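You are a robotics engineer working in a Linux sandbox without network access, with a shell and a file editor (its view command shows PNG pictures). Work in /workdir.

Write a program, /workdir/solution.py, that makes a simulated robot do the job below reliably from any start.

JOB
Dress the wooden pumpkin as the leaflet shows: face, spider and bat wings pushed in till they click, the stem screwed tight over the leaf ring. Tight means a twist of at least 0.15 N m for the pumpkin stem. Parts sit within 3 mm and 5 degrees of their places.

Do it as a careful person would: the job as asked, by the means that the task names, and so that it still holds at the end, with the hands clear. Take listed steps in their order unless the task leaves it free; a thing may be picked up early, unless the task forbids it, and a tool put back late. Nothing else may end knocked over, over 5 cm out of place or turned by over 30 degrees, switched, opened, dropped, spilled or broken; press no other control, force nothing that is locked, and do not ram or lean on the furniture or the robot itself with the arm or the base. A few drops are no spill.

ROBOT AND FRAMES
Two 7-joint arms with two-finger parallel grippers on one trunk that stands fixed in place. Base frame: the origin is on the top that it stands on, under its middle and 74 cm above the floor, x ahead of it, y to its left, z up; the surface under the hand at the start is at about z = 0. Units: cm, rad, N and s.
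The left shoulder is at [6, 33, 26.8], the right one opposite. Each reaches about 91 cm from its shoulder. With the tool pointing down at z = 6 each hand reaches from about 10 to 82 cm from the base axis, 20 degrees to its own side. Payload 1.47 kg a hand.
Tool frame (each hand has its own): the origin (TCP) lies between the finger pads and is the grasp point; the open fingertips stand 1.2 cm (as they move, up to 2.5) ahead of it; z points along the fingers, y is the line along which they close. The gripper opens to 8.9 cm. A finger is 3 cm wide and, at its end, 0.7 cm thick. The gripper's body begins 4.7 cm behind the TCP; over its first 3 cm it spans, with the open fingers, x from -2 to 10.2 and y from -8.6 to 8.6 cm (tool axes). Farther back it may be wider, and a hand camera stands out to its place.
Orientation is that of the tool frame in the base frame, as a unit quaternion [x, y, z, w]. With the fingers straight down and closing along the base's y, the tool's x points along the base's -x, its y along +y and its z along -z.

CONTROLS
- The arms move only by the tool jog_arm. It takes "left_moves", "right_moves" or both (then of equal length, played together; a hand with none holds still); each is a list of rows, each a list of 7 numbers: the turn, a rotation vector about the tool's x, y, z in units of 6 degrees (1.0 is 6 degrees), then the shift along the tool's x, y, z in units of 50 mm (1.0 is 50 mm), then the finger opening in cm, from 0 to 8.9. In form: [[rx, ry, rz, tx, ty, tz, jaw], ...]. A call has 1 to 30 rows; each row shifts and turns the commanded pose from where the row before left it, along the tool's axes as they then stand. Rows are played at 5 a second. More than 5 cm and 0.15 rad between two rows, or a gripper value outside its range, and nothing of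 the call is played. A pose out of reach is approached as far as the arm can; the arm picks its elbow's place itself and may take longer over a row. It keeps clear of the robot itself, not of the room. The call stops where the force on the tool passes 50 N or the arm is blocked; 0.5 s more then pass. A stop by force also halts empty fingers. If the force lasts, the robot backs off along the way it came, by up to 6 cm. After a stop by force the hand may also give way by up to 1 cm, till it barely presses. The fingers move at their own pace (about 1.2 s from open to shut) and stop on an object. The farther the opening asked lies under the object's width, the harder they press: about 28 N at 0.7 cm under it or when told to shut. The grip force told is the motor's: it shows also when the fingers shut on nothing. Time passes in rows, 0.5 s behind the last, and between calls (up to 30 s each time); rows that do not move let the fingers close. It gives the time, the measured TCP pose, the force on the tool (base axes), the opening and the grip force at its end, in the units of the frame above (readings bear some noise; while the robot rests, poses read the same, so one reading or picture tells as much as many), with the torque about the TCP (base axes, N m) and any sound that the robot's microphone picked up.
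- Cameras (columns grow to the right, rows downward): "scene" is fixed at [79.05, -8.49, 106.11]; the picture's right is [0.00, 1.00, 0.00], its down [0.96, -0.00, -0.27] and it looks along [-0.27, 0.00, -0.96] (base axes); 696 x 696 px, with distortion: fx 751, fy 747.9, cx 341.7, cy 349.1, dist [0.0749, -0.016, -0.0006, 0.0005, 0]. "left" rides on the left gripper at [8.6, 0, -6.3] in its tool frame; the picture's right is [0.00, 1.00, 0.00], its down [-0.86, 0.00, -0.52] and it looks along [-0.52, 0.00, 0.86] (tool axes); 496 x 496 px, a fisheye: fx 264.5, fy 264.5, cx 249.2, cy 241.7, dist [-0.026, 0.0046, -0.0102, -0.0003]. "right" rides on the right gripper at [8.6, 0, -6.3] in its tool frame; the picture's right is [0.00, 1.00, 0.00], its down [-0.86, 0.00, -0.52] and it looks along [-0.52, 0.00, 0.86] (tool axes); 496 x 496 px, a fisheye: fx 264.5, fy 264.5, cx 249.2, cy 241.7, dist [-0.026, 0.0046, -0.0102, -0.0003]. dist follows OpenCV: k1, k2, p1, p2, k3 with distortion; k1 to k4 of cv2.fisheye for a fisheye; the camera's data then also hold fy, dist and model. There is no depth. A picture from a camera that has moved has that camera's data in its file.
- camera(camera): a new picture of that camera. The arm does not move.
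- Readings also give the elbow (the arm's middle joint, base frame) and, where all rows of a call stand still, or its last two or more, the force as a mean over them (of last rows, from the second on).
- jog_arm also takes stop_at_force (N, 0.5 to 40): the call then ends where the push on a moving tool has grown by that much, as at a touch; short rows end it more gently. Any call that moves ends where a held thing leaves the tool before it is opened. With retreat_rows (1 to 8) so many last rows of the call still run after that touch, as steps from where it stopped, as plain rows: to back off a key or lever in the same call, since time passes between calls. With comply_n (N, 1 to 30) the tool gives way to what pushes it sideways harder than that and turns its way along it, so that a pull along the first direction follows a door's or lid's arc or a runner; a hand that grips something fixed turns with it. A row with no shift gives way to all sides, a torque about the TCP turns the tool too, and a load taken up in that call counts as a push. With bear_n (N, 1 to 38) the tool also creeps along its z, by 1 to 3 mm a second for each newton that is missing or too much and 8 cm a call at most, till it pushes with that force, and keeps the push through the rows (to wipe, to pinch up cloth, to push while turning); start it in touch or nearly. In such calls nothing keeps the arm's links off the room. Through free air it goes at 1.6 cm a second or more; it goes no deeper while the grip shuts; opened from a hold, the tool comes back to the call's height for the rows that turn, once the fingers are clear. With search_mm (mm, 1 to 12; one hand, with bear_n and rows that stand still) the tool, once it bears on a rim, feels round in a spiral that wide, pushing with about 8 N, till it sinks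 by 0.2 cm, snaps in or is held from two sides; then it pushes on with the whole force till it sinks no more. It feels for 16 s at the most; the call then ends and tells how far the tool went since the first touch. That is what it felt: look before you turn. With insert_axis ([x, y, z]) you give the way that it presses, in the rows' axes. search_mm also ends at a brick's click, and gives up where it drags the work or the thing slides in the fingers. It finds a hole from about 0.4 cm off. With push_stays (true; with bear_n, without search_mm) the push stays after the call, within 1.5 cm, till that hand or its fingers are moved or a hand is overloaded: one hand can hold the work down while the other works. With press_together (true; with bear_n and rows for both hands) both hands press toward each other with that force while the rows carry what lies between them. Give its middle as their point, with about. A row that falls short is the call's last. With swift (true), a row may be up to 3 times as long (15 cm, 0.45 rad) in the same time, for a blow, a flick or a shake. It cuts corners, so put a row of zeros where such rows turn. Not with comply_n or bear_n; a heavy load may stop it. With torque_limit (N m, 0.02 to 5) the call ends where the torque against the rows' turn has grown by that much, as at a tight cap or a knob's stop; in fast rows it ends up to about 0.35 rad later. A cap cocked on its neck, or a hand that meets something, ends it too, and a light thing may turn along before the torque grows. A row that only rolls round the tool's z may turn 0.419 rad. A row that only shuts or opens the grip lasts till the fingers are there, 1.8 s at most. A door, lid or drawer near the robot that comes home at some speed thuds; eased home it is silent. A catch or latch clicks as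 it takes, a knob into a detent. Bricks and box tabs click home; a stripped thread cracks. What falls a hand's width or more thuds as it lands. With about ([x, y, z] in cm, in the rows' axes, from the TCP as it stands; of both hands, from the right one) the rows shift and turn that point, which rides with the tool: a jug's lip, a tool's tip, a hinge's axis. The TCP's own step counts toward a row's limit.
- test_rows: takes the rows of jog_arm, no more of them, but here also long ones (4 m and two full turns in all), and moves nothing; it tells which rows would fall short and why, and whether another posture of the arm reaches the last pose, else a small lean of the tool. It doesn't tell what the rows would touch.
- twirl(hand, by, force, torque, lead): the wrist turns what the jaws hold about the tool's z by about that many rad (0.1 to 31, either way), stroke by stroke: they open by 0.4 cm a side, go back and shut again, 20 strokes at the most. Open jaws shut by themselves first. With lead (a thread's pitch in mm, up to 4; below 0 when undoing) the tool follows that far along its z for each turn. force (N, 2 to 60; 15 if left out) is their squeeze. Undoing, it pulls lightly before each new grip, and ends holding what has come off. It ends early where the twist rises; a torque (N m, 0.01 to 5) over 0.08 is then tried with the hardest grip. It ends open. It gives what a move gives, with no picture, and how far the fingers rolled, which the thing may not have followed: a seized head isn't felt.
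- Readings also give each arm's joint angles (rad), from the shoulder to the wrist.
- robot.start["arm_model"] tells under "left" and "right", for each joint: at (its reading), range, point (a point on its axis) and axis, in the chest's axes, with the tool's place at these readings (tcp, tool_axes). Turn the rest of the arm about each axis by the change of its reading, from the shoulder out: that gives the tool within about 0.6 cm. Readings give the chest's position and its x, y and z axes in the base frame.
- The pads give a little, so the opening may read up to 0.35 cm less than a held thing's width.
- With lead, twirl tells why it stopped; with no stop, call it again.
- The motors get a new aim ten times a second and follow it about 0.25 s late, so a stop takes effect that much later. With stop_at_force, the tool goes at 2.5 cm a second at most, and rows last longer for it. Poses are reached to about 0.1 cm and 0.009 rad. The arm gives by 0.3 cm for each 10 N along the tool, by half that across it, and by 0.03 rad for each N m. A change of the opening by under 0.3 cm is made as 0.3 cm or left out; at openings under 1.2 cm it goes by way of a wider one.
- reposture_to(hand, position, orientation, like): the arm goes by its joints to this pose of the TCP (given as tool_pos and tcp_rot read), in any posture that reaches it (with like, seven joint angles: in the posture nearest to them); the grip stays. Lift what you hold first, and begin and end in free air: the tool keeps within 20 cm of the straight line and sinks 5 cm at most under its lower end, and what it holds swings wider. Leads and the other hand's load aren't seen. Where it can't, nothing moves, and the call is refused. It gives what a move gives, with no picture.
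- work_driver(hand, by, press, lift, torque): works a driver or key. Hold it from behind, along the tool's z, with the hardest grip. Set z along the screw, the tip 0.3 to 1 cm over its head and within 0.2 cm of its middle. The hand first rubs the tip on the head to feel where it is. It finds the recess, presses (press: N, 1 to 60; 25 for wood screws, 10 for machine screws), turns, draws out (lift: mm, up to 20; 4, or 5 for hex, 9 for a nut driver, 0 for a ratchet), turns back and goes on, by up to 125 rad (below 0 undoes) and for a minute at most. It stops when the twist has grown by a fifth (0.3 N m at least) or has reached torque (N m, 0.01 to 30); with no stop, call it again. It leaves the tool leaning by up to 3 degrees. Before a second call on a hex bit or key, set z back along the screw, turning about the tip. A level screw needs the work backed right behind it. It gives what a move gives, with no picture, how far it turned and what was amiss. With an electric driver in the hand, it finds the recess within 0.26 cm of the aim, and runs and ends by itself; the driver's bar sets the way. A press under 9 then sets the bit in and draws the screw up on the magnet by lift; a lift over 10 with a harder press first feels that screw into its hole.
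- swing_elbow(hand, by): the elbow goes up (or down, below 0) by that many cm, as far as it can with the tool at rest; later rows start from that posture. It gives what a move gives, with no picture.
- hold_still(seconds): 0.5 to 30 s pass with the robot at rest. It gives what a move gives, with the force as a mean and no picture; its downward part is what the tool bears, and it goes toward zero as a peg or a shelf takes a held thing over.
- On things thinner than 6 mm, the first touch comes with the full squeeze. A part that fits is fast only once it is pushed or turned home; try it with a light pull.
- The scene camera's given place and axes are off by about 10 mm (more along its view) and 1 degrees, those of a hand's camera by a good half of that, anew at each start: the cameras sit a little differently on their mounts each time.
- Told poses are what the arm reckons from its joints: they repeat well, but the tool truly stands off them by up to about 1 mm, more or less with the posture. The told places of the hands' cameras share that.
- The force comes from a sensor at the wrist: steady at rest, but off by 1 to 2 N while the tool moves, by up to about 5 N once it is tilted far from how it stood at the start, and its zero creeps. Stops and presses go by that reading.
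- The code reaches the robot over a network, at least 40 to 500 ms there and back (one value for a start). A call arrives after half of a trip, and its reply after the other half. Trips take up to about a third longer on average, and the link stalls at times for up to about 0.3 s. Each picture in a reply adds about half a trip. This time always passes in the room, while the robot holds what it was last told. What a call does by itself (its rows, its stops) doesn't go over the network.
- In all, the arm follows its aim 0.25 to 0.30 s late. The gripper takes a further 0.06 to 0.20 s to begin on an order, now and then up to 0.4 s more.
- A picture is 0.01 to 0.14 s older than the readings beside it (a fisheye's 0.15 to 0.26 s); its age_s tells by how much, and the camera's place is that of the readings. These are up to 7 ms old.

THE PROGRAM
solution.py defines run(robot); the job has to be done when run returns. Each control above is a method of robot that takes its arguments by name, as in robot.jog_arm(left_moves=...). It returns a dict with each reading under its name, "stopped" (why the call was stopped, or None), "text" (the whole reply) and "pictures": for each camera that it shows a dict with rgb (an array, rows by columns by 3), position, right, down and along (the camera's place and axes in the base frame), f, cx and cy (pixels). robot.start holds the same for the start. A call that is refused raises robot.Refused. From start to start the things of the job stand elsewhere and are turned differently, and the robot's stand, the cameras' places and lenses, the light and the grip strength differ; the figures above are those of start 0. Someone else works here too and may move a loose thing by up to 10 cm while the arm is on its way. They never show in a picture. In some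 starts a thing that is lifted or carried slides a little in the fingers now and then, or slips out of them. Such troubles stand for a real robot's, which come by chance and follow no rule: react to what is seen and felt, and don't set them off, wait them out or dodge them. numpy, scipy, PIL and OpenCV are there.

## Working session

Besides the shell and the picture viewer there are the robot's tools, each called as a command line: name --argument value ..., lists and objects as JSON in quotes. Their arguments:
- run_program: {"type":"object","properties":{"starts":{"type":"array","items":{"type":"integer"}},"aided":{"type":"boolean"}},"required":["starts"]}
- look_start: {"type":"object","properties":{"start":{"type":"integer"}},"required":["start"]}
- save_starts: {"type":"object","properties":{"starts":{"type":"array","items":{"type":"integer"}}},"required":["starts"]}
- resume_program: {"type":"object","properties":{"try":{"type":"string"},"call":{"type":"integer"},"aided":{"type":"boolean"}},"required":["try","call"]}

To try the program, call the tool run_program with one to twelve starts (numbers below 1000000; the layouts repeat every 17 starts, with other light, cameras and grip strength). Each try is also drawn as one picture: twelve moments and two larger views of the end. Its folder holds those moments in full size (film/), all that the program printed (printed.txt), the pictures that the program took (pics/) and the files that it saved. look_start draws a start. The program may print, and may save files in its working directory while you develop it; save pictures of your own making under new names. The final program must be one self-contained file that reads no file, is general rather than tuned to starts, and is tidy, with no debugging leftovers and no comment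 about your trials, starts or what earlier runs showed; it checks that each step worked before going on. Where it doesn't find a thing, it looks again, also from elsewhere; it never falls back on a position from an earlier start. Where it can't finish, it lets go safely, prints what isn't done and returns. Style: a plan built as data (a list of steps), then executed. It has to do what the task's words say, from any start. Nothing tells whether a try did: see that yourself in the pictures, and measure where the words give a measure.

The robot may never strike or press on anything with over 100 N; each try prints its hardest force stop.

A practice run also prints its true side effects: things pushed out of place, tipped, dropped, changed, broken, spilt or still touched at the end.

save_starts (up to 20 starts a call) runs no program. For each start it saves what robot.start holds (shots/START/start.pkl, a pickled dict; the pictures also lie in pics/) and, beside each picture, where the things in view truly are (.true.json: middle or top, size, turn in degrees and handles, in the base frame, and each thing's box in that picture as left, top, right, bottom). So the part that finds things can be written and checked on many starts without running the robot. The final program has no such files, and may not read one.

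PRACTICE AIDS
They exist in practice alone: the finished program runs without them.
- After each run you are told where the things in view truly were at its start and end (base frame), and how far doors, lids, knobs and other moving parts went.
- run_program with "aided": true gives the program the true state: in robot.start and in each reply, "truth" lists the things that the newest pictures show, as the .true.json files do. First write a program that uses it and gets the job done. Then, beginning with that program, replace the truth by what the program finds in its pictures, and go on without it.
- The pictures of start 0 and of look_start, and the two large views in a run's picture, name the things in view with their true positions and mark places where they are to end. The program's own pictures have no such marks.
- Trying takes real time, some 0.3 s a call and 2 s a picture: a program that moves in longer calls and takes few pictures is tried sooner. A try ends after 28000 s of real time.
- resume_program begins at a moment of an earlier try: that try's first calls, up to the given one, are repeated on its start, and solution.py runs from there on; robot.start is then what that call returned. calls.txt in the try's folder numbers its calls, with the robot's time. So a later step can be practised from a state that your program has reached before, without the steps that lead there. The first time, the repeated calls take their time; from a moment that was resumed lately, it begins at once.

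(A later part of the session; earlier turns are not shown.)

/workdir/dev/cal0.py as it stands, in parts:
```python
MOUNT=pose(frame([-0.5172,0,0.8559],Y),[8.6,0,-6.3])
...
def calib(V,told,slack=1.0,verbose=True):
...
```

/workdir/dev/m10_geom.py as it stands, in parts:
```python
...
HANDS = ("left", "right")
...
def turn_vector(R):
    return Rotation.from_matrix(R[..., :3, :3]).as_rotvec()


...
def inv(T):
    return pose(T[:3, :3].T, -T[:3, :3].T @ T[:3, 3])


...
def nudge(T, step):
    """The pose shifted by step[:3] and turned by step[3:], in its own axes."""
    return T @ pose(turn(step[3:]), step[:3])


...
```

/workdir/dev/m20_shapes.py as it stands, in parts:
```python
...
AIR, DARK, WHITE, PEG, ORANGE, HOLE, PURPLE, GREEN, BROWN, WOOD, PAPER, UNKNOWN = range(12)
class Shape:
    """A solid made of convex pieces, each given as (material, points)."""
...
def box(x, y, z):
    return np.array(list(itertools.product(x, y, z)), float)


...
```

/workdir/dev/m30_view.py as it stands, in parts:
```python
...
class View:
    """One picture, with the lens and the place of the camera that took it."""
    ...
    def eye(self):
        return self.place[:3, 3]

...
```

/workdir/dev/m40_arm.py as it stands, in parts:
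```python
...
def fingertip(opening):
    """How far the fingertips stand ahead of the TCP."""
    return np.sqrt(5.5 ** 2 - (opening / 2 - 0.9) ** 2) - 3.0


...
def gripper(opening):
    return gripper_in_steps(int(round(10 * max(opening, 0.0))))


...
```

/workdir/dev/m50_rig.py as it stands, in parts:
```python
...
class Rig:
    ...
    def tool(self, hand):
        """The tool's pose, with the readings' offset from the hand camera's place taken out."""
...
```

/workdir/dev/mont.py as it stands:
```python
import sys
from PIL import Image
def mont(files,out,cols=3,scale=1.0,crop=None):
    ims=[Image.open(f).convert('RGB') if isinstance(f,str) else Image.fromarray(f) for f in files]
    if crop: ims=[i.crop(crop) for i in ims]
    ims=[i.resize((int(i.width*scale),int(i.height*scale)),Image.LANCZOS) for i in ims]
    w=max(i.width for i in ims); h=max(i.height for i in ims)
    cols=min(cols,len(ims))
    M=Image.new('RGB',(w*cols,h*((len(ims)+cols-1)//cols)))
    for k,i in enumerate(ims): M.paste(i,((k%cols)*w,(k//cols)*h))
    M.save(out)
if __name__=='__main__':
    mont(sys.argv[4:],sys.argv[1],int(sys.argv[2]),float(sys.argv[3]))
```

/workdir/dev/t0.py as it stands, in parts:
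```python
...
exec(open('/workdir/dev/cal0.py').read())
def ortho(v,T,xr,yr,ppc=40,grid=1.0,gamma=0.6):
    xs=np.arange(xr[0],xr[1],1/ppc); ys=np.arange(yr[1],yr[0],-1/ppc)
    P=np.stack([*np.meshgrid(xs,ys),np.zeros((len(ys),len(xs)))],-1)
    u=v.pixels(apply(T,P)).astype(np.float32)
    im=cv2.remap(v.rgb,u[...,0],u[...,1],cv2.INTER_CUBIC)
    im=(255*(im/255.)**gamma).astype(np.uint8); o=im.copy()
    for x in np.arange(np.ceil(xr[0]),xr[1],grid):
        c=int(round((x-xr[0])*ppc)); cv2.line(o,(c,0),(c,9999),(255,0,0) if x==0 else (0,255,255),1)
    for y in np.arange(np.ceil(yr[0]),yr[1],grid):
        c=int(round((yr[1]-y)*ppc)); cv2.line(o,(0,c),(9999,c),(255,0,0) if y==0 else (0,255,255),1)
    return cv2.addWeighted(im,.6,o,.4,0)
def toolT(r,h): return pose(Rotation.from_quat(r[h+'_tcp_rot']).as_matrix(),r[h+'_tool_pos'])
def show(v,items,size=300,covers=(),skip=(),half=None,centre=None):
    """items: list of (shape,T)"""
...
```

run_program --starts '[23,24,25,26,27,28,29,30,31,32,33]' --aided true

```text
start 23: the program ran to its end; ended at 77 s after 46 calls; force stops 0; side effects: none; picture: runs/019_start23/film.png
truly, at the start (base frame, cm): wooden pumpkin middle [56.5, -3.5, 7.1], turned 164.0 degrees; pumpkin leaf ring middle [53.4, 16.9, 2.7], turned 101.0 degrees; pumpkin nose middle [58.0, -31.5, 2.1], turned 90.0 degrees; pumpkin mouth middle [58.7, 37.9, 1.5], turned -180.0 degrees; pumpkin eye middle [60.0, -22.5, 2.1], turned 90.0 degrees; pumpkin eye middle [52.0, 34.5, 1.4], turned 8.0 degrees; pumpkin stem middle [45.1, 15.3, 4.0], turned 101.0 degrees; toy spider middle [44.0, -8.5, 1.3], turned -176.0 degrees; bat wing middle [44.6, -31.5, 4.9], turned 90.0 degrees; bat wing middle [41.9, 24.9, 4.9], turned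 101.0 degrees; pumpkin leaflet middle [23.1, -8.4, 13.3], turned 88.0 degrees; left pumpkin parts board middle [52.0, -27.0, 1.1], turned 90.0 degrees
truly, at the end (base frame, cm): wooden pumpkin middle [56.5, -3.5, 7.1], turned 164.0 degrees; pumpkin leaf ring middle [53.4, 16.9, 2.7], turned 101.0 degrees; pumpkin nose middle [58.0, -31.5, 2.1], turned 90.0 degrees; pumpkin mouth middle [58.7, 37.9, 1.5], turned -180.0 degrees; pumpkin eye middle [60.0, -22.5, 2.1], turned 90.0 degrees; pumpkin eye middle [52.0, 34.5, 1.4], turned 8.0 degrees; pumpkin stem middle [45.1, 15.3, 4.0], turned 101.0 degrees; toy spider middle [44.0, -8.5, 1.3], turned -176.0 degrees; bat wing middle [44.6, -31.5, 4.9], turned 90.0 degrees; bat wing middle [41.9, 24.9, 4.9], turned 101.0 degrees; pumpkin leaflet middle [23.1, -8.4, 13.3], turned 88.0 degrees; left pumpkin parts board middle [52.0, -27.0, 1.1], turned 90.0 degrees; right pumpkin parts board middle [51.6, 21.1, 1.1], turned 101.0 degrees; orange t-shirt middle [33.3, 49.2, 3.3], its own corners (two of the hem, then the upper outer ends) [[38.8, 52.3, 0.6], [37.7, 45.7, 0.6], [35.2, 40.8, 0.8], [30.5, 51.6, 0.5]], the middle of its top edge [33.3, 43.0, 3.1], 21% lying open; small laundry bin middle [34.5, 48.5, 3.8], turned 90.0 degrees
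real 77 s, in calls 68 s, pictures 19

start 24: the program ran to its end; ended at 82 s after 45 calls; force stops 0; side effects: none; picture: runs/019_start24/film.png
truly, at the start (base frame, cm): wooden pumpkin middle [49.2, -4.2, 7.1], turned -80.0 degrees; pumpkin leaf ring middle [55.3, 16.4, 2.7], turned 104.0 degrees; pumpkin nose middle [57.7, -32.5, 2.1], turned 85.0 degrees; pumpkin mouth middle [62.5, 18.2, 2.1], turned 104.0 degrees; pumpkin eye middle [68.9, -11.1, 1.1], turned 8.0 degrees; pumpkin eye middle [68.9, 34.0, 1.5], turned 136.0 degrees; pumpkin stem middle [47.0, 14.3, 4.0], turned 104.0 degrees; toy spider middle [37.1, -28.3, 1.3], turned 99.0 degrees; bat wing middle [44.3, -31.4, 4.9], turned 85.0 degrees; bat wing middle [43.2, 23.7, 4.9], turned 104.0 degrees; left pumpkin parts board middle [52.1, -27.5, 1.1], turned 85.0 degrees; right pumpkin parts board middle [53.2, 20.5, 1.1], turned 104.0 degrees; pumpkin leaflet middle [24.1, -3.2, 13.3], turned 91.0 degrees
truly, at the end (base frame, cm): wooden pumpkin middle [49.2, -4.2, 7.1], turned -80.0 degrees; pumpkin leaf ring middle [55.3, 16.4, 2.7], turned 104.0 degrees; pumpkin nose middle [57.7, -32.5, 2.1], turned 85.0 degrees; pumpkin mouth middle [62.5, 18.2, 2.1], turned 104.0 degrees; pumpkin eye middle [68.9, -11.1, 1.1], turned 8.0 degrees; pumpkin eye middle [68.9, 34.0, 1.5], turned 136.0 degrees; pumpkin stem middle [47.0, 14.3, 4.0], turned 104.0 degrees; toy spider middle [37.1, -28.3, 1.3], turned 99.0 degrees; bat wing middle [44.3, -31.4, 4.9], turned 85.0 degrees; bat wing middle [43.2, 23.7, 4.9], turned 104.0 degrees; left pumpkin parts board middle [52.1, -27.5, 1.1], turned 85.0 degrees; pumpkin leaflet middle [24.1, -3.2, 13.3], turned 91.0 degrees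; orange t-shirt middle [33.3, 49.2, 3.3], its own corners (two of the hem, then the upper outer ends) [[38.8, 52.3, 0.6], [37.7, 45.7, 0.6], [35.2, 40.8, 0.8], [30.5, 51.6, 0.5]], the middle of its top edge [33.3, 43.0, 3.1], 21% lying open; small laundry bin middle [34.5, 48.5, 3.8], turned 90.0 degrees; right pumpkin parts board middle [53.2, 20.5, 1.1], turned 104.0 degrees
real 78 s, in calls 69 s, pictures 19

start 25: the program ran to its end; ended at 82 s after 46 calls; force stops 0; side effects: none; picture: runs/019_start25/film.png
truly, at the start (base frame, cm): wooden pumpkin middle [45.7, 0.1, 7.1], turned 0.0 degrees; pumpkin leaf ring middle [53.0, 18.5, 2.7], turned 90.0 degrees; pumpkin nose middle [56.2, -13.7, 0.9], turned -148.0 degrees; pumpkin mouth middle [48.3, 36.3, 1.0], turned -2.0 degrees; pumpkin eye middle [68.5, -20.6, 1.4], turned -92.0 degrees; pumpkin eye middle [64.3, 34.0, 1.5], turned 4.0 degrees; pumpkin stem middle [44.5, 18.5, 4.0], turned 90.0 degrees; toy spider middle [37.2, -32.3, 1.3], turned -109.0 degrees; bat wing middle [44.6, -31.5, 4.9], turned 90.0 degrees; bat wing middle [43.1, 28.5, 4.9], turned 90.0 degrees; pumpkin leaflet middle [21.8, 0.5, 13.3], turned 93.0 degrees; left pumpkin parts board middle [52.0, -27.0, 1.1], turned 90.0 degrees; right pumpkin parts board middle [52.0, 23.0, 1.1], turned 90.0 degrees
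truly, at the end (base frame, cm): wooden pumpkin middle [45.7, 0.1, 7.1], turned 0.0 degrees; pumpkin leaf ring middle [53.0, 18.5, 2.7], turned 90.0 degrees; pumpkin nose middle [56.2, -13.7, 0.9], turned -148.0 degrees; pumpkin mouth middle [48.3, 36.3, 1.0], turned -2.0 degrees; pumpkin eye middle [68.5, -20.6, 1.4], turned -92.0 degrees; pumpkin eye middle [64.3, 34.0, 1.5], turned 4.0 degrees; pumpkin stem middle [44.5, 18.5, 4.0], turned 90.0 degrees; toy spider middle [37.2, -32.3, 1.3], turned -109.0 degrees; bat wing middle [44.6, -31.5, 4.9], turned 90.0 degrees; bat wing middle [43.1, 28.5, 4.9], turned 90.0 degrees; left pumpkin parts board middle [52.0, -27.0, 1.1], turned 90.0 degrees; orange t-shirt middle [33.3, 49.2, 3.3], its own corners (two of the hem, then the upper outer ends) [[38.8, 52.3, 0.6], [37.7, 45.7, 0.6], [35.2, 40.8, 0.8], [30.5, 51.6, 0.5]], the middle of its top edge [33.3, 43.0, 3.1], 21% lying open; small laundry bin middle [34.5, 48.5, 3.8], turned 90.0 degrees; right pumpkin parts board middle [52.0, 23.0, 1.1], turned 90.0 degrees; pumpkin leaflet middle [21.8, 0.5, 13.3], turned 93.0 degrees
real 79 s, in calls 70 s, pictures 19

start 26: the program ran to its end; ended at 95 s after 45 calls; force stops 0; side effects: none; picture: runs/019_start26/film.png
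truly, at the start (base frame, cm): wooden pumpkin middle [57.0, -2.6, 7.1], turned 6.0 degrees; pumpkin leaf ring middle [53.3, 20.0, 2.7], turned 91.0 degrees; pumpkin nose middle [61.6, -38.9, 0.9], turned 22.0 degrees; pumpkin mouth middle [60.8, 20.2, 2.1], turned 91.0 degrees; pumpkin eye middle [47.7, -42.4, 1.5], turned 162.0 degrees; pumpkin eye middle [48.1, 9.0, 1.5], turned -133.0 degrees; pumpkin stem middle [44.8, 19.8, 4.0], turned 91.0 degrees; toy spider middle [37.4, -23.1, 1.3], turned -140.0 degrees; bat wing middle [44.9, -30.3, 4.9], turned 89.0 degrees; bat wing middle [43.2, 29.8, 4.9], turned 91.0 degrees; right pumpkin parts board middle [52.2, 24.5, 1.1], turned 91.0 degrees; left pumpkin parts board middle [52.4, -25.9, 1.1], turned 89.0 degrees; pumpkin leaflet middle [21.6, 3.2, 13.3], turned 77.0 degrees
truly, at the end (base frame, cm): wooden pumpkin middle [57.0, -2.6, 7.1], turned 6.0 degrees; pumpkin leaf ring middle [53.3, 20.0, 2.7], turned 91.0 degrees; pumpkin nose middle [61.6, -38.9, 0.9], turned 22.0 degrees; pumpkin mouth middle [60.8, 20.2, 2.1], turned 91.0 degrees; pumpkin eye middle [47.7, -42.4, 1.5], turned 162.0 degrees; pumpkin eye middle [48.1, 9.0, 1.5], turned -133.0 degrees; pumpkin stem middle [44.8, 19.8, 4.0], turned 91.0 degrees; toy spider middle [37.4, -23.1, 1.3], turned -140.0 degrees; bat wing middle [44.9, -30.3, 4.9], turned 89.0 degrees; bat wing middle [43.2, 29.8, 4.9], turned 91.0 degrees; left pumpkin parts board middle [52.4, -25.9, 1.1], turned 89.0 degrees; pumpkin leaflet middle [21.6, 3.2, 13.3], turned 77.0 degrees; orange t-shirt middle [33.3, 49.2, 3.3], its own corners (two of the hem, then the upper outer ends) [[38.8, 52.3, 0.6], [37.7, 45.7, 0.6], [35.2, 40.8, 0.8], [30.5, 51.6, 0.5]],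 the middle of its top edge [33.3, 43.0, 3.1], 21% lying open; small laundry bin middle [34.5, 48.5, 3.8], turned 90.0 degrees; right pumpkin parts board middle [52.2, 24.5, 1.1], turned 91.0 degrees
real 84 s, in calls 75 s, pictures 19

start 27: the program ran to its end; ended at 90 s after 46 calls; force stops 0; side effects: none; picture: runs/019_start27/film.png
truly, at the start (base frame, cm): wooden pumpkin middle [55.2, 7.7, 7.1], turned -112.0 degrees; pumpkin leaf ring middle [53.0, 28.5, 2.7], turned 90.0 degrees; pumpkin nose middle [67.2, -20.0, 0.9], turned -118.0 degrees; pumpkin mouth middle [66.9, 41.5, 1.2], turned -78.0 degrees; pumpkin eye middle [57.6, -5.3, 1.5], turned 32.0 degrees; pumpkin eye middle [47.9, 49.0, 1.5], turned 93.0 degrees; pumpkin stem middle [44.5, 28.5, 4.0], turned 90.0 degrees; toy spider middle [49.4, -5.6, 1.3], turned -2.0 degrees; bat wing middle [44.3, -26.4, 4.9], turned 91.0 degrees; bat wing middle [43.1, 38.5, 4.9], turned 90.0 degrees; left pumpkin parts board middle [51.6, -21.8, 1.1], turned 91.0 degrees; pumpkin leaflet middle [22.8, 2.5, 13.3], turned 79.0 degrees
truly, at the end (base frame, cm): wooden pumpkin middle [55.2, 7.7, 7.1], turned -112.0 degrees; pumpkin leaf ring middle [53.0, 28.5, 2.7], turned 90.0 degrees; pumpkin nose middle [67.2, -20.0, 0.9], turned -118.0 degrees; pumpkin mouth middle [66.9, 41.5, 1.2], turned -78.0 degrees; pumpkin eye middle [57.6, -5.3, 1.5], turned 32.0 degrees; pumpkin eye middle [47.9, 49.0, 1.5], turned 93.0 degrees; pumpkin stem middle [44.5, 28.5, 4.0], turned 90.0 degrees; toy spider middle [49.4, -5.6, 1.3], turned -2.0 degrees; bat wing middle [44.3, -26.4, 4.9], turned 91.0 degrees; bat wing middle [43.1, 38.5, 4.9], turned 90.0 degrees; left pumpkin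 parts board middle [51.6, -21.8, 1.1], turned 91.0 degrees; pumpkin leaflet middle [22.8, 2.5, 13.3], turned 79.0 degrees; right pumpkin parts board middle [52.0, 33.0, 1.1], turned 90.0 degrees; orange t-shirt middle [33.3, 59.2, 3.3], its own corners (two of the hem, then the upper outer ends) [[38.8, 62.3, 0.6], [37.7, 55.7, 0.6], [35.2, 50.8, 0.8], [30.5, 61.6, 0.5]], the middle of its top edge [33.3, 53.0, 3.1], 21% lying open; small laundry bin middle [34.5, 58.5, 3.8], turned 90.0 degrees
real 84 s, in calls 75 s, pictures 19

start 28: the program ran to its end; ended at 75 s after 47 calls; force stops 0; side effects: none; picture: runs/019_start28/film.png
truly, at the start (base frame, cm): wooden pumpkin middle [48.1, 3.0, 7.1], turned 30.0 degrees; pumpkin leaf ring middle [47.2, 25.1, 2.7], turned 87.0 degrees; pumpkin nose middle [53.6, -10.4, 0.9], turned 99.0 degrees; pumpkin mouth middle [54.7, 24.8, 2.1], turned 87.0 degrees; pumpkin eye middle [34.8, -6.5, 1.5], turned 167.0 degrees; pumpkin eye middle [61.5, 35.7, 1.1], turned 98.0 degrees; pumpkin stem middle [38.7, 25.5, 4.0], turned 87.0 degrees; toy spider middle [32.0, -28.6, 1.3], turned 26.0 degrees; bat wing middle [39.6, -26.5, 4.9], turned 90.0 degrees; bat wing middle [37.8, 35.5, 4.9], turned 88.0 degrees; left pumpkin parts board middle [47.0, -22.0, 1.1], turned 90.0 degrees; pumpkin leaflet middle [19.4, -2.7, 13.3], turned 88.0 degrees; right pumpkin parts board middle [46.4, 29.6, 1.1], turned 88.0 degrees
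truly, at the end (base frame, cm): wooden pumpkin middle [48.1, 3.0, 7.1], turned 30.0 degrees; pumpkin leaf ring middle [47.2, 25.1, 2.7], turned 87.0 degrees; pumpkin nose middle [53.6, -10.4, 0.9], turned 99.0 degrees; pumpkin mouth middle [54.7, 24.8, 2.1], turned 87.0 degrees; pumpkin eye middle [34.8, -6.5, 1.5], turned 167.0 degrees; pumpkin eye middle [61.5, 35.7, 1.1], turned 98.0 degrees; pumpkin stem middle [38.7, 25.5, 4.0], turned 87.0 degrees; toy spider middle [32.0, -28.6, 1.3], turned 26.0 degrees; bat wing middle [39.6, -26.5, 4.9], turned 90.0 degrees; bat wing middle [37.8, 35.5, 4.9], turned 88.0 degrees; left pumpkin parts board middle [47.0, -22.0, 1.1], turned 90.0 degrees; pumpkin leaflet middle [19.4, -2.7, 13.3], turned 88.0 degrees; right pumpkin parts board middle [46.4, 29.6, 1.1], turned 88.0 degrees; orange t-shirt middle [28.3, 54.2, 3.3], its own corners (two of the hem, then the upper outer ends) [[33.8, 57.3, 0.6], [32.7, 50.7, 0.6], [30.2, 45.8, 0.8], [25.5, 56.6, 0.5]], the middle of its top edge [28.3, 48.0, 3.1], 21% lying open; small laundry bin middle [29.5, 53.5, 3.8], turned 90.0 degrees
real 74 s, in calls 65 s, pictures 19

start 29: the program ran to its end; ended at 81 s after 44 calls; force stops 0; side effects: none; picture: runs/019_start29/film.png
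truly, at the start (base frame, cm): wooden pumpkin middle [49.0, 3.0, 7.1], turned 90.0 degrees; pumpkin leaf ring middle [53.0, 23.5, 2.7], turned 90.0 degrees; pumpkin nose middle [62.3, -33.7, 0.9], turned 17.0 degrees; pumpkin mouth middle [43.9, 40.1, 1.2], turned 20.0 degrees; pumpkin eye middle [59.9, -10.5, 1.5], turned 36.0 degrees; pumpkin eye middle [65.4, 38.9, 1.5], turned -135.0 degrees; pumpkin stem middle [44.5, 23.5, 4.0], turned 90.0 degrees; toy spider middle [37.2, -13.8, 1.3], turned 72.0 degrees; bat wing middle [44.6, -26.5, 4.9], turned 90.0 degrees; bat wing middle [43.1, 33.5, 4.9], turned 90.0 degrees; pumpkin leaflet middle [21.2, -6.1, 13.3], turned 88.0 degrees; left pumpkin parts board middle [52.0, -22.0, 1.1], turned 90.0 degrees; right pumpkin parts board middle [52.0, 28.0, 1.1], turned 90.0 degrees
truly, at the end (base frame, cm): wooden pumpkin middle [49.0, 3.0, 7.1], turned 90.0 degrees; pumpkin leaf ring middle [53.0, 23.5, 2.7], turned 90.0 degrees; pumpkin nose middle [62.3, -33.7, 0.9], turned 17.0 degrees; pumpkin mouth middle [43.9, 40.1, 1.2], turned 20.0 degrees; pumpkin eye middle [59.9, -10.5, 1.5], turned 36.0 degrees; pumpkin eye middle [65.4, 38.9, 1.5], turned -135.0 degrees; pumpkin stem middle [44.5, 23.5, 4.0], turned 90.0 degrees; toy spider middle [37.2, -13.8, 1.3], turned 72.0 degrees; bat wing middle [44.6, -26.5, 4.9], turned 90.0 degrees; bat wing middle [43.1, 33.5, 4.9], turned 90.0 degrees; pumpkin leaflet middle [21.2, -6.1, 13.3], turned 88.0 degrees; left pumpkin parts board middle [52.0, -22.0, 1.1], turned 90.0 degrees; right pumpkin parts board middle [52.0, 28.0, 1.1], turned 90.0 degrees; orange t-shirt middle [33.3, 54.2, 3.3], its own corners (two of the hem, then the upper outer ends) [[38.8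, 57.3, 0.6], [37.7, 50.7, 0.6], [35.2, 45.8, 0.8], [30.5, 56.6, 0.5]], the middle of its top edge [33.3, 48.0, 3.1], 21% lying open; small laundry bin middle [34.5, 53.5, 3.8], turned 90.0 degrees
real 76 s, in calls 67 s, pictures 19

start 30: the program ran to its end; ended at 99 s after 47 calls; force stops 0; side effects: none; picture: runs/019_start30/film.png
truly, at the start (base frame, cm): wooden pumpkin middle [49.8, -0.2, 7.1], turned -61.0 degrees; pumpkin leaf ring middle [53.0, 18.5, 2.7], turned 90.0 degrees; pumpkin nose middle [58.0, -31.5, 2.1], turned 90.0 degrees; pumpkin mouth middle [60.5, 18.5, 2.1], turned 90.0 degrees; pumpkin eye middle [46.4, -42.7, 1.5], turned -16.0 degrees; pumpkin eye middle [33.7, 33.1, 1.1], turned -97.0 degrees; pumpkin stem middle [44.5, 18.5, 4.0], turned 90.0 degrees; toy spider middle [54.0, -15.3, 1.3], turned 58.0 degrees; bat wing middle [44.6, -31.5, 4.9], turned 90.0 degrees; bat wing middle [43.1, 28.5, 4.9], turned 90.0 degrees; pumpkin leaflet middle [20.2, -7.4, 13.3], turned 91.0 degrees; left pumpkin parts board middle [52.0, -27.0, 1.1], turned 90.0 degrees
truly, at the end (base frame, cm): wooden pumpkin middle [49.8, -0.2, 7.1], turned -61.0 degrees; pumpkin leaf ring middle [53.0, 18.5, 2.7], turned 90.0 degrees; pumpkin nose middle [58.0, -31.5, 2.1], turned 90.0 degrees; pumpkin mouth middle [60.5, 18.5, 2.1], turned 90.0 degrees; pumpkin eye middle [46.4, -42.7, 1.5], turned -16.0 degrees; pumpkin eye middle [33.7, 33.1, 1.1], turned -97.0 degrees; pumpkin stem middle [44.5, 18.5, 4.0], turned 90.0 degrees; toy spider middle [54.0, -15.3, 1.3], turned 58.0 degrees; bat wing middle [44.6, -31.5, 4.9], turned 90.0 degrees; bat wing middle [43.1, 28.5, 4.9], turned 90.0 degrees; left pumpkin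 parts board middle [52.0, -27.0, 1.1], turned 90.0 degrees; orange t-shirt middle [33.3, 49.2, 3.3], its own corners (two of the hem, then the upper outer ends) [[38.8, 52.3, 0.6], [37.7, 45.7, 0.6], [35.2, 40.8, 0.8], [30.5, 51.6, 0.5]], the middle of its top edge [33.3, 43.0, 3.1], 21% lying open; small laundry bin middle [34.5, 48.5, 3.8], turned 90.0 degrees; pumpkin leaflet middle [20.2, -7.4, 13.3], turned 91.0 degrees; right pumpkin parts board middle [52.0, 23.0, 1.1], turned 90.0 degrees
real 88 s, in calls 79 s, pictures 19

start 31: the program ran to its end; ended at 84 s after 44 calls; force stops 0; side effects: none; picture: runs/019_start31/film.png
truly, at the start (base frame, cm): wooden pumpkin middle [52.7, 8.9, 7.1], turned 118.0 degrees; pumpkin leaf ring middle [50.9, 29.7, 2.7], turned 88.0 degrees; pumpkin nose middle [48.5, -29.2, 0.9], turned 113.0 degrees; pumpkin mouth middle [58.4, 29.4, 2.1], turned 88.0 degrees; pumpkin eye middle [65.7, -26.9, 1.5], turned -83.0 degrees; pumpkin eye middle [70.0, 30.7, 1.5], turned -23.0 degrees; pumpkin stem middle [42.4, 30.0, 4.0], turned 88.0 degrees; toy spider middle [50.8, -11.1, 2.4], turned 91.0 degrees; bat wing middle [44.7, -20.3, 4.9], turned 91.0 degrees; bat wing middle [41.4, 40.0, 4.9], turned 88.0 degrees; pumpkin leaflet middle [23.6, -4.0, 13.3], turned 96.0 degrees; left pumpkin parts board middle [52.0, -15.6, 1.1], turned 91.0 degrees; right pumpkin parts board middle [50.1, 34.2, 1.1], turned 88.0 degrees
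truly, at the end (base frame, cm): wooden pumpkin middle [52.7, 8.9, 7.1], turned 118.0 degrees; pumpkin leaf ring middle [50.9, 29.7, 2.7], turned 88.0 degrees; pumpkin nose middle [48.5, -29.2, 0.9], turned 113.0 degrees; pumpkin mouth middle [58.4, 29.4, 2.1], turned 88.0 degrees; pumpkin eye middle [65.7, -26.9, 1.5], turned -83.0 degrees; pumpkin eye middle [70.0, 30.7, 1.5], turned -23.0 degrees; pumpkin stem middle [42.4, 30.0, 4.0], turned 88.0 degrees; toy spider middle [50.8, -11.1, 2.4], turned 91.0 degrees; bat wing middle [44.7, -20.3, 4.9], turned 91.0 degrees; bat wing middle [41.4, 40.0, 4.9], turned 88.0 degrees; left pumpkin parts board middle [52.0, -15.6, 1.1], turned 91.0 degrees; pumpkin leaflet middle [23.6, -4.0, 13.3], turned 96.0 degrees; right pumpkin parts board middle [50.1, 34.2, 1.1], turned 88.0 degrees; orange t-shirt middle [33.3, 59.2, 3.3], its own corners (two of the hem, then the upper outer ends) [[38.8, 62.3, 0.6], [37.7, 55.7, 0.6], [35.2, 50.8, 0.8], [30.5, 61.6, 0.5]], the middle of its top edge [33.3, 53.0, 3.1], 21% lying open; small laundry bin middle [34.5, 58.5, 3.8], turned 90.0 degrees
real 80 s, in calls 71 s, pictures 19

start 32: the program ran to its end; ended at 100 s after 45 calls; force stops 0; side effects: none; picture: runs/019_start32/film.png
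truly, at the start (base frame, cm): wooden pumpkin middle [56.2, 9.2, 7.1], turned 7.0 degrees; pumpkin leaf ring middle [52.5, 27.4, 2.7], turned 90.0 degrees; pumpkin nose middle [60.5, -29.8, 0.9], turned 80.0 degrees; pumpkin mouth middle [71.0, 28.6, 1.5], turned -80.0 degrees; pumpkin eye middle [36.4, -8.0, 1.5], turned -30.0 degrees; pumpkin eye middle [50.9, 47.4, 1.5], turned 72.0 degrees; pumpkin stem middle [44.0, 27.3, 4.0], turned 90.0 degrees; toy spider middle [52.4, -9.9, 2.4], turned 92.0 degrees; bat wing middle [46.3, -19.1, 4.9], turned 92.0 degrees; bat wing middle [42.5, 37.3, 4.9], turned 90.0 degrees; pumpkin leaflet middle [25.5, 4.4, 13.3], turned 88.0 degrees; left pumpkin parts board middle [53.6, -14.4, 1.1], turned 92.0 degrees; right pumpkin parts board middle [51.4, 31.9, 1.1], turned 90.0 degrees
truly, at the end (base frame, cm): wooden pumpkin middle [56.2, 9.2, 7.1], turned 7.0 degrees; pumpkin leaf ring middle [52.5, 27.4, 2.7], turned 90.0 degrees; pumpkin nose middle [60.5, -29.8, 0.9], turned 80.0 degrees; pumpkin mouth middle [71.0, 28.6, 1.5], turned -80.0 degrees; pumpkin eye middle [36.4, -8.0, 1.5], turned -30.0 degrees; pumpkin eye middle [50.9, 47.4, 1.5], turned 72.0 degrees; pumpkin stem middle [44.0, 27.3, 4.0], turned 90.0 degrees; toy spider middle [52.4, -9.9, 2.4], turned 92.0 degrees; bat wing middle [46.3, -19.1, 4.9], turned 92.0 degrees; bat wing middle [42.5, 37.3, 4.9], turned 90.0 degrees; left pumpkin parts board middle [53.6, -14.4, 1.1], turned 92.0 degrees; pumpkin leaflet middle [25.5, 4.4, 13.3], turned 88.0 degrees; right pumpkin parts board middle [51.4, 31.9, 1.1], turned 90.0 degrees; orange t-shirt middle [33.3, 59.2, 3.3], its own corners (two of the hem, then the upper outer ends) [[38.8, 62.3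, 0.6], [37.7, 55.7, 0.6], [35.2, 50.8, 0.8], [30.5, 61.6, 0.5]], the middle of its top edge [33.3, 53.0, 3.1], 21% lying open; small laundry bin middle [34.5, 58.5, 3.8], turned 90.0 degrees
real 89 s, in calls 80 s, pictures 19

start 33: the program ran to its end; ended at 73 s after 45 calls; force stops 0; side effects: none; picture: runs/019_start33/film.png
truly, at the start (base frame, cm): wooden pumpkin middle [54.5, 10.2, 7.1], turned 179.0 degrees; pumpkin leaf ring middle [54.4, 29.1, 2.7], turned 95.0 degrees; pumpkin nose middle [56.5, -29.3, 0.9], turned 112.0 degrees; pumpkin mouth middle [61.9, 29.8, 2.1], turned 95.0 degrees; pumpkin eye middle [55.6, -1.2, 1.5], turned 13.0 degrees; pumpkin eye middle [64.3, 18.8, 1.5], turned -75.0 degrees; pumpkin stem middle [45.9, 28.4, 4.0], turned 95.0 degrees; toy spider middle [37.6, -19.9, 1.3], turned -108.0 degrees; bat wing middle [44.6, -21.5, 4.9], turned 90.0 degrees; bat wing middle [43.7, 38.2, 4.9], turned 95.0 degrees; pumpkin leaflet middle [22.6, 2.3, 13.3], turned 91.0 degrees; right pumpkin parts board middle [53.0, 33.5, 1.1], turned 95.0 degrees; left pumpkin parts board middle [52.0, -17.0, 1.1], turned 90.0 degrees
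truly, at the end (base frame, cm): wooden pumpkin middle [54.5, 10.2, 7.1], turned 179.0 degrees; pumpkin leaf ring middle [54.4, 29.1, 2.7], turned 95.0 degrees; pumpkin nose middle [56.5, -29.3, 0.9], turned 112.0 degrees; pumpkin mouth middle [61.9, 29.8, 2.1], turned 95.0 degrees; pumpkin eye middle [55.6, -1.2, 1.5], turned 13.0 degrees; pumpkin eye middle [64.3, 18.8, 1.5], turned -75.0 degrees; pumpkin stem middle [45.9, 28.4, 4.0], turned 95.0 degrees; toy spider middle [37.6, -19.9, 1.3], turned -108.0 degrees; bat wing middle [44.6, -21.5, 4.9], turned 90.0 degrees; bat wing middle [43.7, 38.2, 4.9], turned 95.0 degrees; left pumpkin parts board middle [52.0, -17.0, 1.1], turned 90.0 degrees; pumpkin leaflet middle [22.6, 2.3, 13.3], turned 91.0 degrees; right pumpkin parts board middle [53.0, 33.5, 1.1], turned 95.0 degrees; orange t-shirt middle [33.3, 59.2, 3.3], its own corners (two of the hem, then the upper outer ends) [[38.8, 62.3, 0.6], [37.7, 55.7, 0.6], [35.2, 50.8, 0.8], [30.5, 61.6, 0.5]], the middle of its top edge [33.3, 53.0, 3.1], 21% lying open; small laundry bin middle [34.5, 58.5, 3.8], turned 90.0 degrees
real 71 s, in calls 62 s, pictures 19
```

```bash
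cd /workdir; tail runs/019*/dbg.txt
```

```text
tail: cannot open 'runs/019*/dbg.txt' for reading: No such file or directory
```

```bash
cd /workdir/dev && python - <<'E'
s=open('t0.py').read()
a=s.index("def ortho")
head='''import pickle,glob,sys,os,json
for f in sorted(glob.glob('/workdir/dev/m[0-9]*.py'))+['/workdir/dev/truth.py']: exec(compile(open(f).read(),f,'exec'))
from mont import mont
np.set_printoptions(precision=2,suppress=True,linewidth=170)
def dbg(*a): print(*['%.2f'%x if isinstance(x,float) else x for x in a])
def p6(T): return np.r_[T[:3,3],np.degrees(turn_vector(T))]
def log_of(run): return pickle.load(open(glob.glob(f'/workdir/runs/{run}/log.pkl')[0],'rb'))
def load(run,mounts=None):
    out=[];last=None
    for i,(n,k,r,t) in enumerate(log_of(run)):
        if n=='camera':
            c=k['camera']; v=View(r['pictures'][c]); v.cam=c; v.truth=r.get('truth'); v.last=last; v.n=i
            if c!='scene':
                v.tool=v.told@inv(MOUNT); v.opening=last[c+'_grip_width']
                if mounts: v.place=v.tool@mounts[c]
            v.covers=[(gripper(last[h+'_grip_width']),v.tool if h==c else toolT(last,h)) for h in HANDS]
            out.append(v)
        elif 'left_tool_pos' in r: last=r
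    return out
def all_truth(V): return list({(t['name'],tuple(t['centre'])):t for v in V for t in v.truth}.values())
def sv(s): return '01[89]_start%d'%s
'''
open('t1.py','w').write(head+s[a:])
E
cat > a10.py <<'E'
from t1 import *
exec(open('cal0.py').read())
C={}
for s in range(17,34):
    V=load(sv(s))
    for h in HANDS:
        W=[v for v in V if v.cam==h]; print(s,h[0],end=' ')
        C[s,h]=calib(W,[v.told for v in W])
pickle.dump(C,open('sift.pkl','wb')); A=np.array(list(C.values())); A[:,3:]*=57.3; print(A.mean(0),A.std(0))
E
time python a10.py | cut -c1-110
```

```text
17 l 13 400 275 med 0.411 [0.09 0.3  0.93] [ 0.43  0.01 -0.09] sd [0.02 0.04 0.08] slack [0.28 0.35 0.67 0.29 
17 r 34 1069 804 med 0.304 [ 0.18  0.97 -1.16] [-0.16  0.84 -0.18] sd [0.02 0.04 0.07] slack [0.42 0.55 0.45 0
18 l 17 617 414 med 0.477 [0.19 0.1  0.32] [-0.35  0.57  0.08] sd [0.02 0.04 0.09] slack [0.2  0.26 0.58 0.3  
18 r 26 698 516 med 0.300 [-0.33  0.35  0.52] [-0.04  0.22  0.21] sd [0.02 0.04 0.08] slack [0.49 0.48 0.41 0.
19 l 13 431 314 med 0.342 [-0.08  0.1   0.42] [0.54 0.2  0.3 ] sd [0.02 0.04 0.09] slack [0.4  0.49 0.38 0.69 
19 r 30 1325 1093 med 0.200 [-0.51 -0.09 -1.62] [-0.57  0.03  0.17] sd [0.02 0.03 0.07] slack [0.69 0.26 0.68 
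20 l 16 483 351 med 0.383 [0.88 0.6  0.07] [-0.16  0.29 -0.49] sd [0.02 0.04 0.08] slack [0.28 0.38 0.47 0.16 
20 r 31 1172 925 med 0.299 [ 0.19 -0.47 -1.12] [ 0.01 -0.17  0.2 ] sd [0.02 0.04 0.07] slack [0.18 0.56 0.27 0
21 l 11 349 244 med 0.363 [-0.38  0.25 -0.42] [-0.24  0.18 -0.25] sd [0.03 0.04 0.08] slack [0.31 0.39 0.44 0.
21 r 22 778 591 med 0.342 [0.1  0.24 0.06] [-0.35 -0.17  0.46] sd [0.02 0.04 0.08] slack [0.4  0.27 0.54 0.32 
22 l 19 601 400 med 0.512 [-0.12  0.04  1.33] [ 0.08 -0.39 -0.12] sd [0.02 0.04 0.08] slack [0.43 0.45 0.5  0.
22 r 20 464 320 med 0.397 [-0.47  0.01  1.42] [0.39 0.5  0.45] sd [0.02 0.04 0.08] slack [0.63 0.59 0.54 0.51 
23 l 16 350 233 med 0.462 [ 0.2  -0.05 -0.8 ] [ 0.48 -0.02  0.05] sd [0.03 0.05 0.1 ] slack [0.17 0.36 0.57 0.
23 r 19 433 304 med 0.440 [-0.31 -0.43  0.31] [ 0.33 -0.55  0.44] sd [0.02 0.05 0.08] slack [0.59 0.26 0.3  0.
24 l 23 1089 913 med 0.281 [ 0.43  0.02 -0.41] [ 0.03 -0.43 -0.46] sd [0.02 0.04 0.08] slack [0.41 0.24 0.36 0
24 r 30 870 628 med 0.451 [-0.01  0.24  0.86] [-0.07  0.06 -0.56] sd [0.02 0.04 0.08] slack [0.44 0.51 0.5  0.
25 l 8 298 223 med 0.368 [ 0.07 -0.28 -0.22] [-0.62 -0.41 -0.02] sd [0.03 0.05 0.14] slack [0.2  0.11 0.49 0.2
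25 r 19 557 424 med 0.303 [-0.21  0.27 -1.26] [-0.25 -0.02  0.42] sd [0.02 0.04 0.08] slack [0.33 0.42 0.6  0.
26 l 18 499 358 med 0.420 [-0.31  0.59 -0.21] [0.55 0.52 0.05] sd [0.02 0.04 0.09] slack [0.37 0.23 0.28 0.34 
26 r 20 484 347 med 0.450 [ 0.62 -0.55  1.48] [-0.06  0.96 -0.  ] sd [0.02 0.04 0.09] slack [0.66 0.54 0.5  0.
27 l 17 529 389 med 0.359 [ 0.71 -0.16 -0.66] [ 0.51 -0.34 -0.72] sd [0.02 0.04 0.1 ] slack [0.39 0.41 0.45 0.
27 r 25 849 708 med 0.256 [0.03 0.02 0.6 ] [-0.2  -0.45 -0.16] sd [0.02 0.04 0.08] slack [0.47 0.4  0.52 0.48 
28 l 17 432 293 med 0.462 [ 0.24 -0.99 -0.6 ] [-0.41 -0.29 -0.02] sd [0.03 0.05 0.09] slack [0.31 0.39 0.31 0.
28 r 22 563 441 med 0.255 [-0.26  0.19 -0.23] [ 0.23 -0.06  0.6 ] sd [0.02 0.04 0.08] slack [0.29 0.29 0.56 0.
29 l 12 337 247 med 0.377 [ 0.03  0.13 -0.45] [-0.64 -0.69 -0.48] sd [0.02 0.04 0.09] slack [0.21 0.23 0.32 0.
29 r 21 540 391 med 0.284 [0.27 0.25 0.31] [-0.06 -0.17  0.62] sd [0.02 0.04 0.07] slack [0.66 0.37 0.61 0.36 
30 l 16 583 438 med 0.326 [ 0.57 -0.2   0.28] [ 0.1  -0.7  -0.07] sd [0.02 0.04 0.09] slack [0.49 0.37 0.33 0.
30 r 22 441 271 med 0.556 [-0.26 -0.08  0.67] [ 0.06 -0.03  0.28] sd [0.02 0.04 0.08] slack [0.42 0.43 0.2  0.
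31 l 15 397 281 med 0.356 [-0.55 -0.21  0.48] [ 0.04 -0.12 -0.37] sd [0.02 0.04 0.08] slack [0.43 0.43 0.38 0.
31 r 26 699 530 med 0.293 [-0.33 -0.78 -0.55] [-0.14  0.06  0.77] sd [0.02 0.04 0.07] slack [0.38 0.15 0.32 0.
32 l 12 360 264 med 0.406 [-0.19  0.32  0.5 ] [ 0.28  0.51 -0.39] sd [0.03 0.05 0.11] slack [0.17 0.37 0.33 0.
32 r 27 683 482 med 0.361 [ 0.09 -0.14 -1.64] [-0.13  0.13 -0.31] sd [0.02 0.04 0.08] slack [0.42 0.33 0.29 0.
33 l 15 470 327 med 0.404 [-0.31  0.4   0.38] [-0.1   0.76  0.36] sd [0.02 0.04 0.09] slack [0.6  0.46 0.45 0.
33 r 17 389 281 med 0.329 [-0.07  0.   -1.48] [ 0.07 -0.29 -0.45] sd [0.02 0.05 0.08] slack [0.43 0.53 0.35 0.
[ 0.01  0.03 -0.06 -0.01  0.02  0.01] [0.35 0.38 0.84 0.32 0.42 0.38]
real	1m15.470s
user	1m22.200s
sys	0m6.929s
```

```bash
cd /workdir/dev && cat > a11.py <<'E'
from t1 import *
C=pickle.load(open('sift.pkl','rb'))
def grip(w,p=(1.55,0,.62,0,.8,1.25,1.15,4.0)):
    hx,yi,yo,dt,bx,by,bz,ln=p
    t=fingertip(w)+dt; h=w/2; P=[]
    for s in (1,-1):
        corner=[(x*(hx-.35+.35*np.cos(a)),t-.35+.35*np.sin(a)) for x in(1,-1) for a in np.linspace(0,np.pi/2,3)]+[(hx,t-ln),(-hx,t-ln)]
        P.append((DARK,[(x,s*y,z) for x,z in corner for y in (h+yi,h+yo)]))
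        P.append((DARK,box((-bx,bx),(s*(h+.2),s*(h+by)),(t-4.3,t-bz))))
    P.append((WHITE,np.vstack([box((-2,2),(-4,4),(-4.7,)),box((-2.2,2.2),(-5,5),(-5.6,))])))
    return Shape(P)
if __name__=='__main__':
    ims=[]
    for s,h in ((19,'right'),(24,'left')):
        V=[v for v in load(sv(s)) if v.cam==h]
        for v in (V[1],V[4]):
            v.place=nudge(MOUNT,C[s,h]); v.covers=[]
            ims.append(show(v,[(grip(v.opening),np.eye(4))],920,half=230,centre=np.array([0,0,-1.]))[250:750])
    mont(ims,'../v/a.png',2)
E
python a11.py
```

```text
(no output)
```

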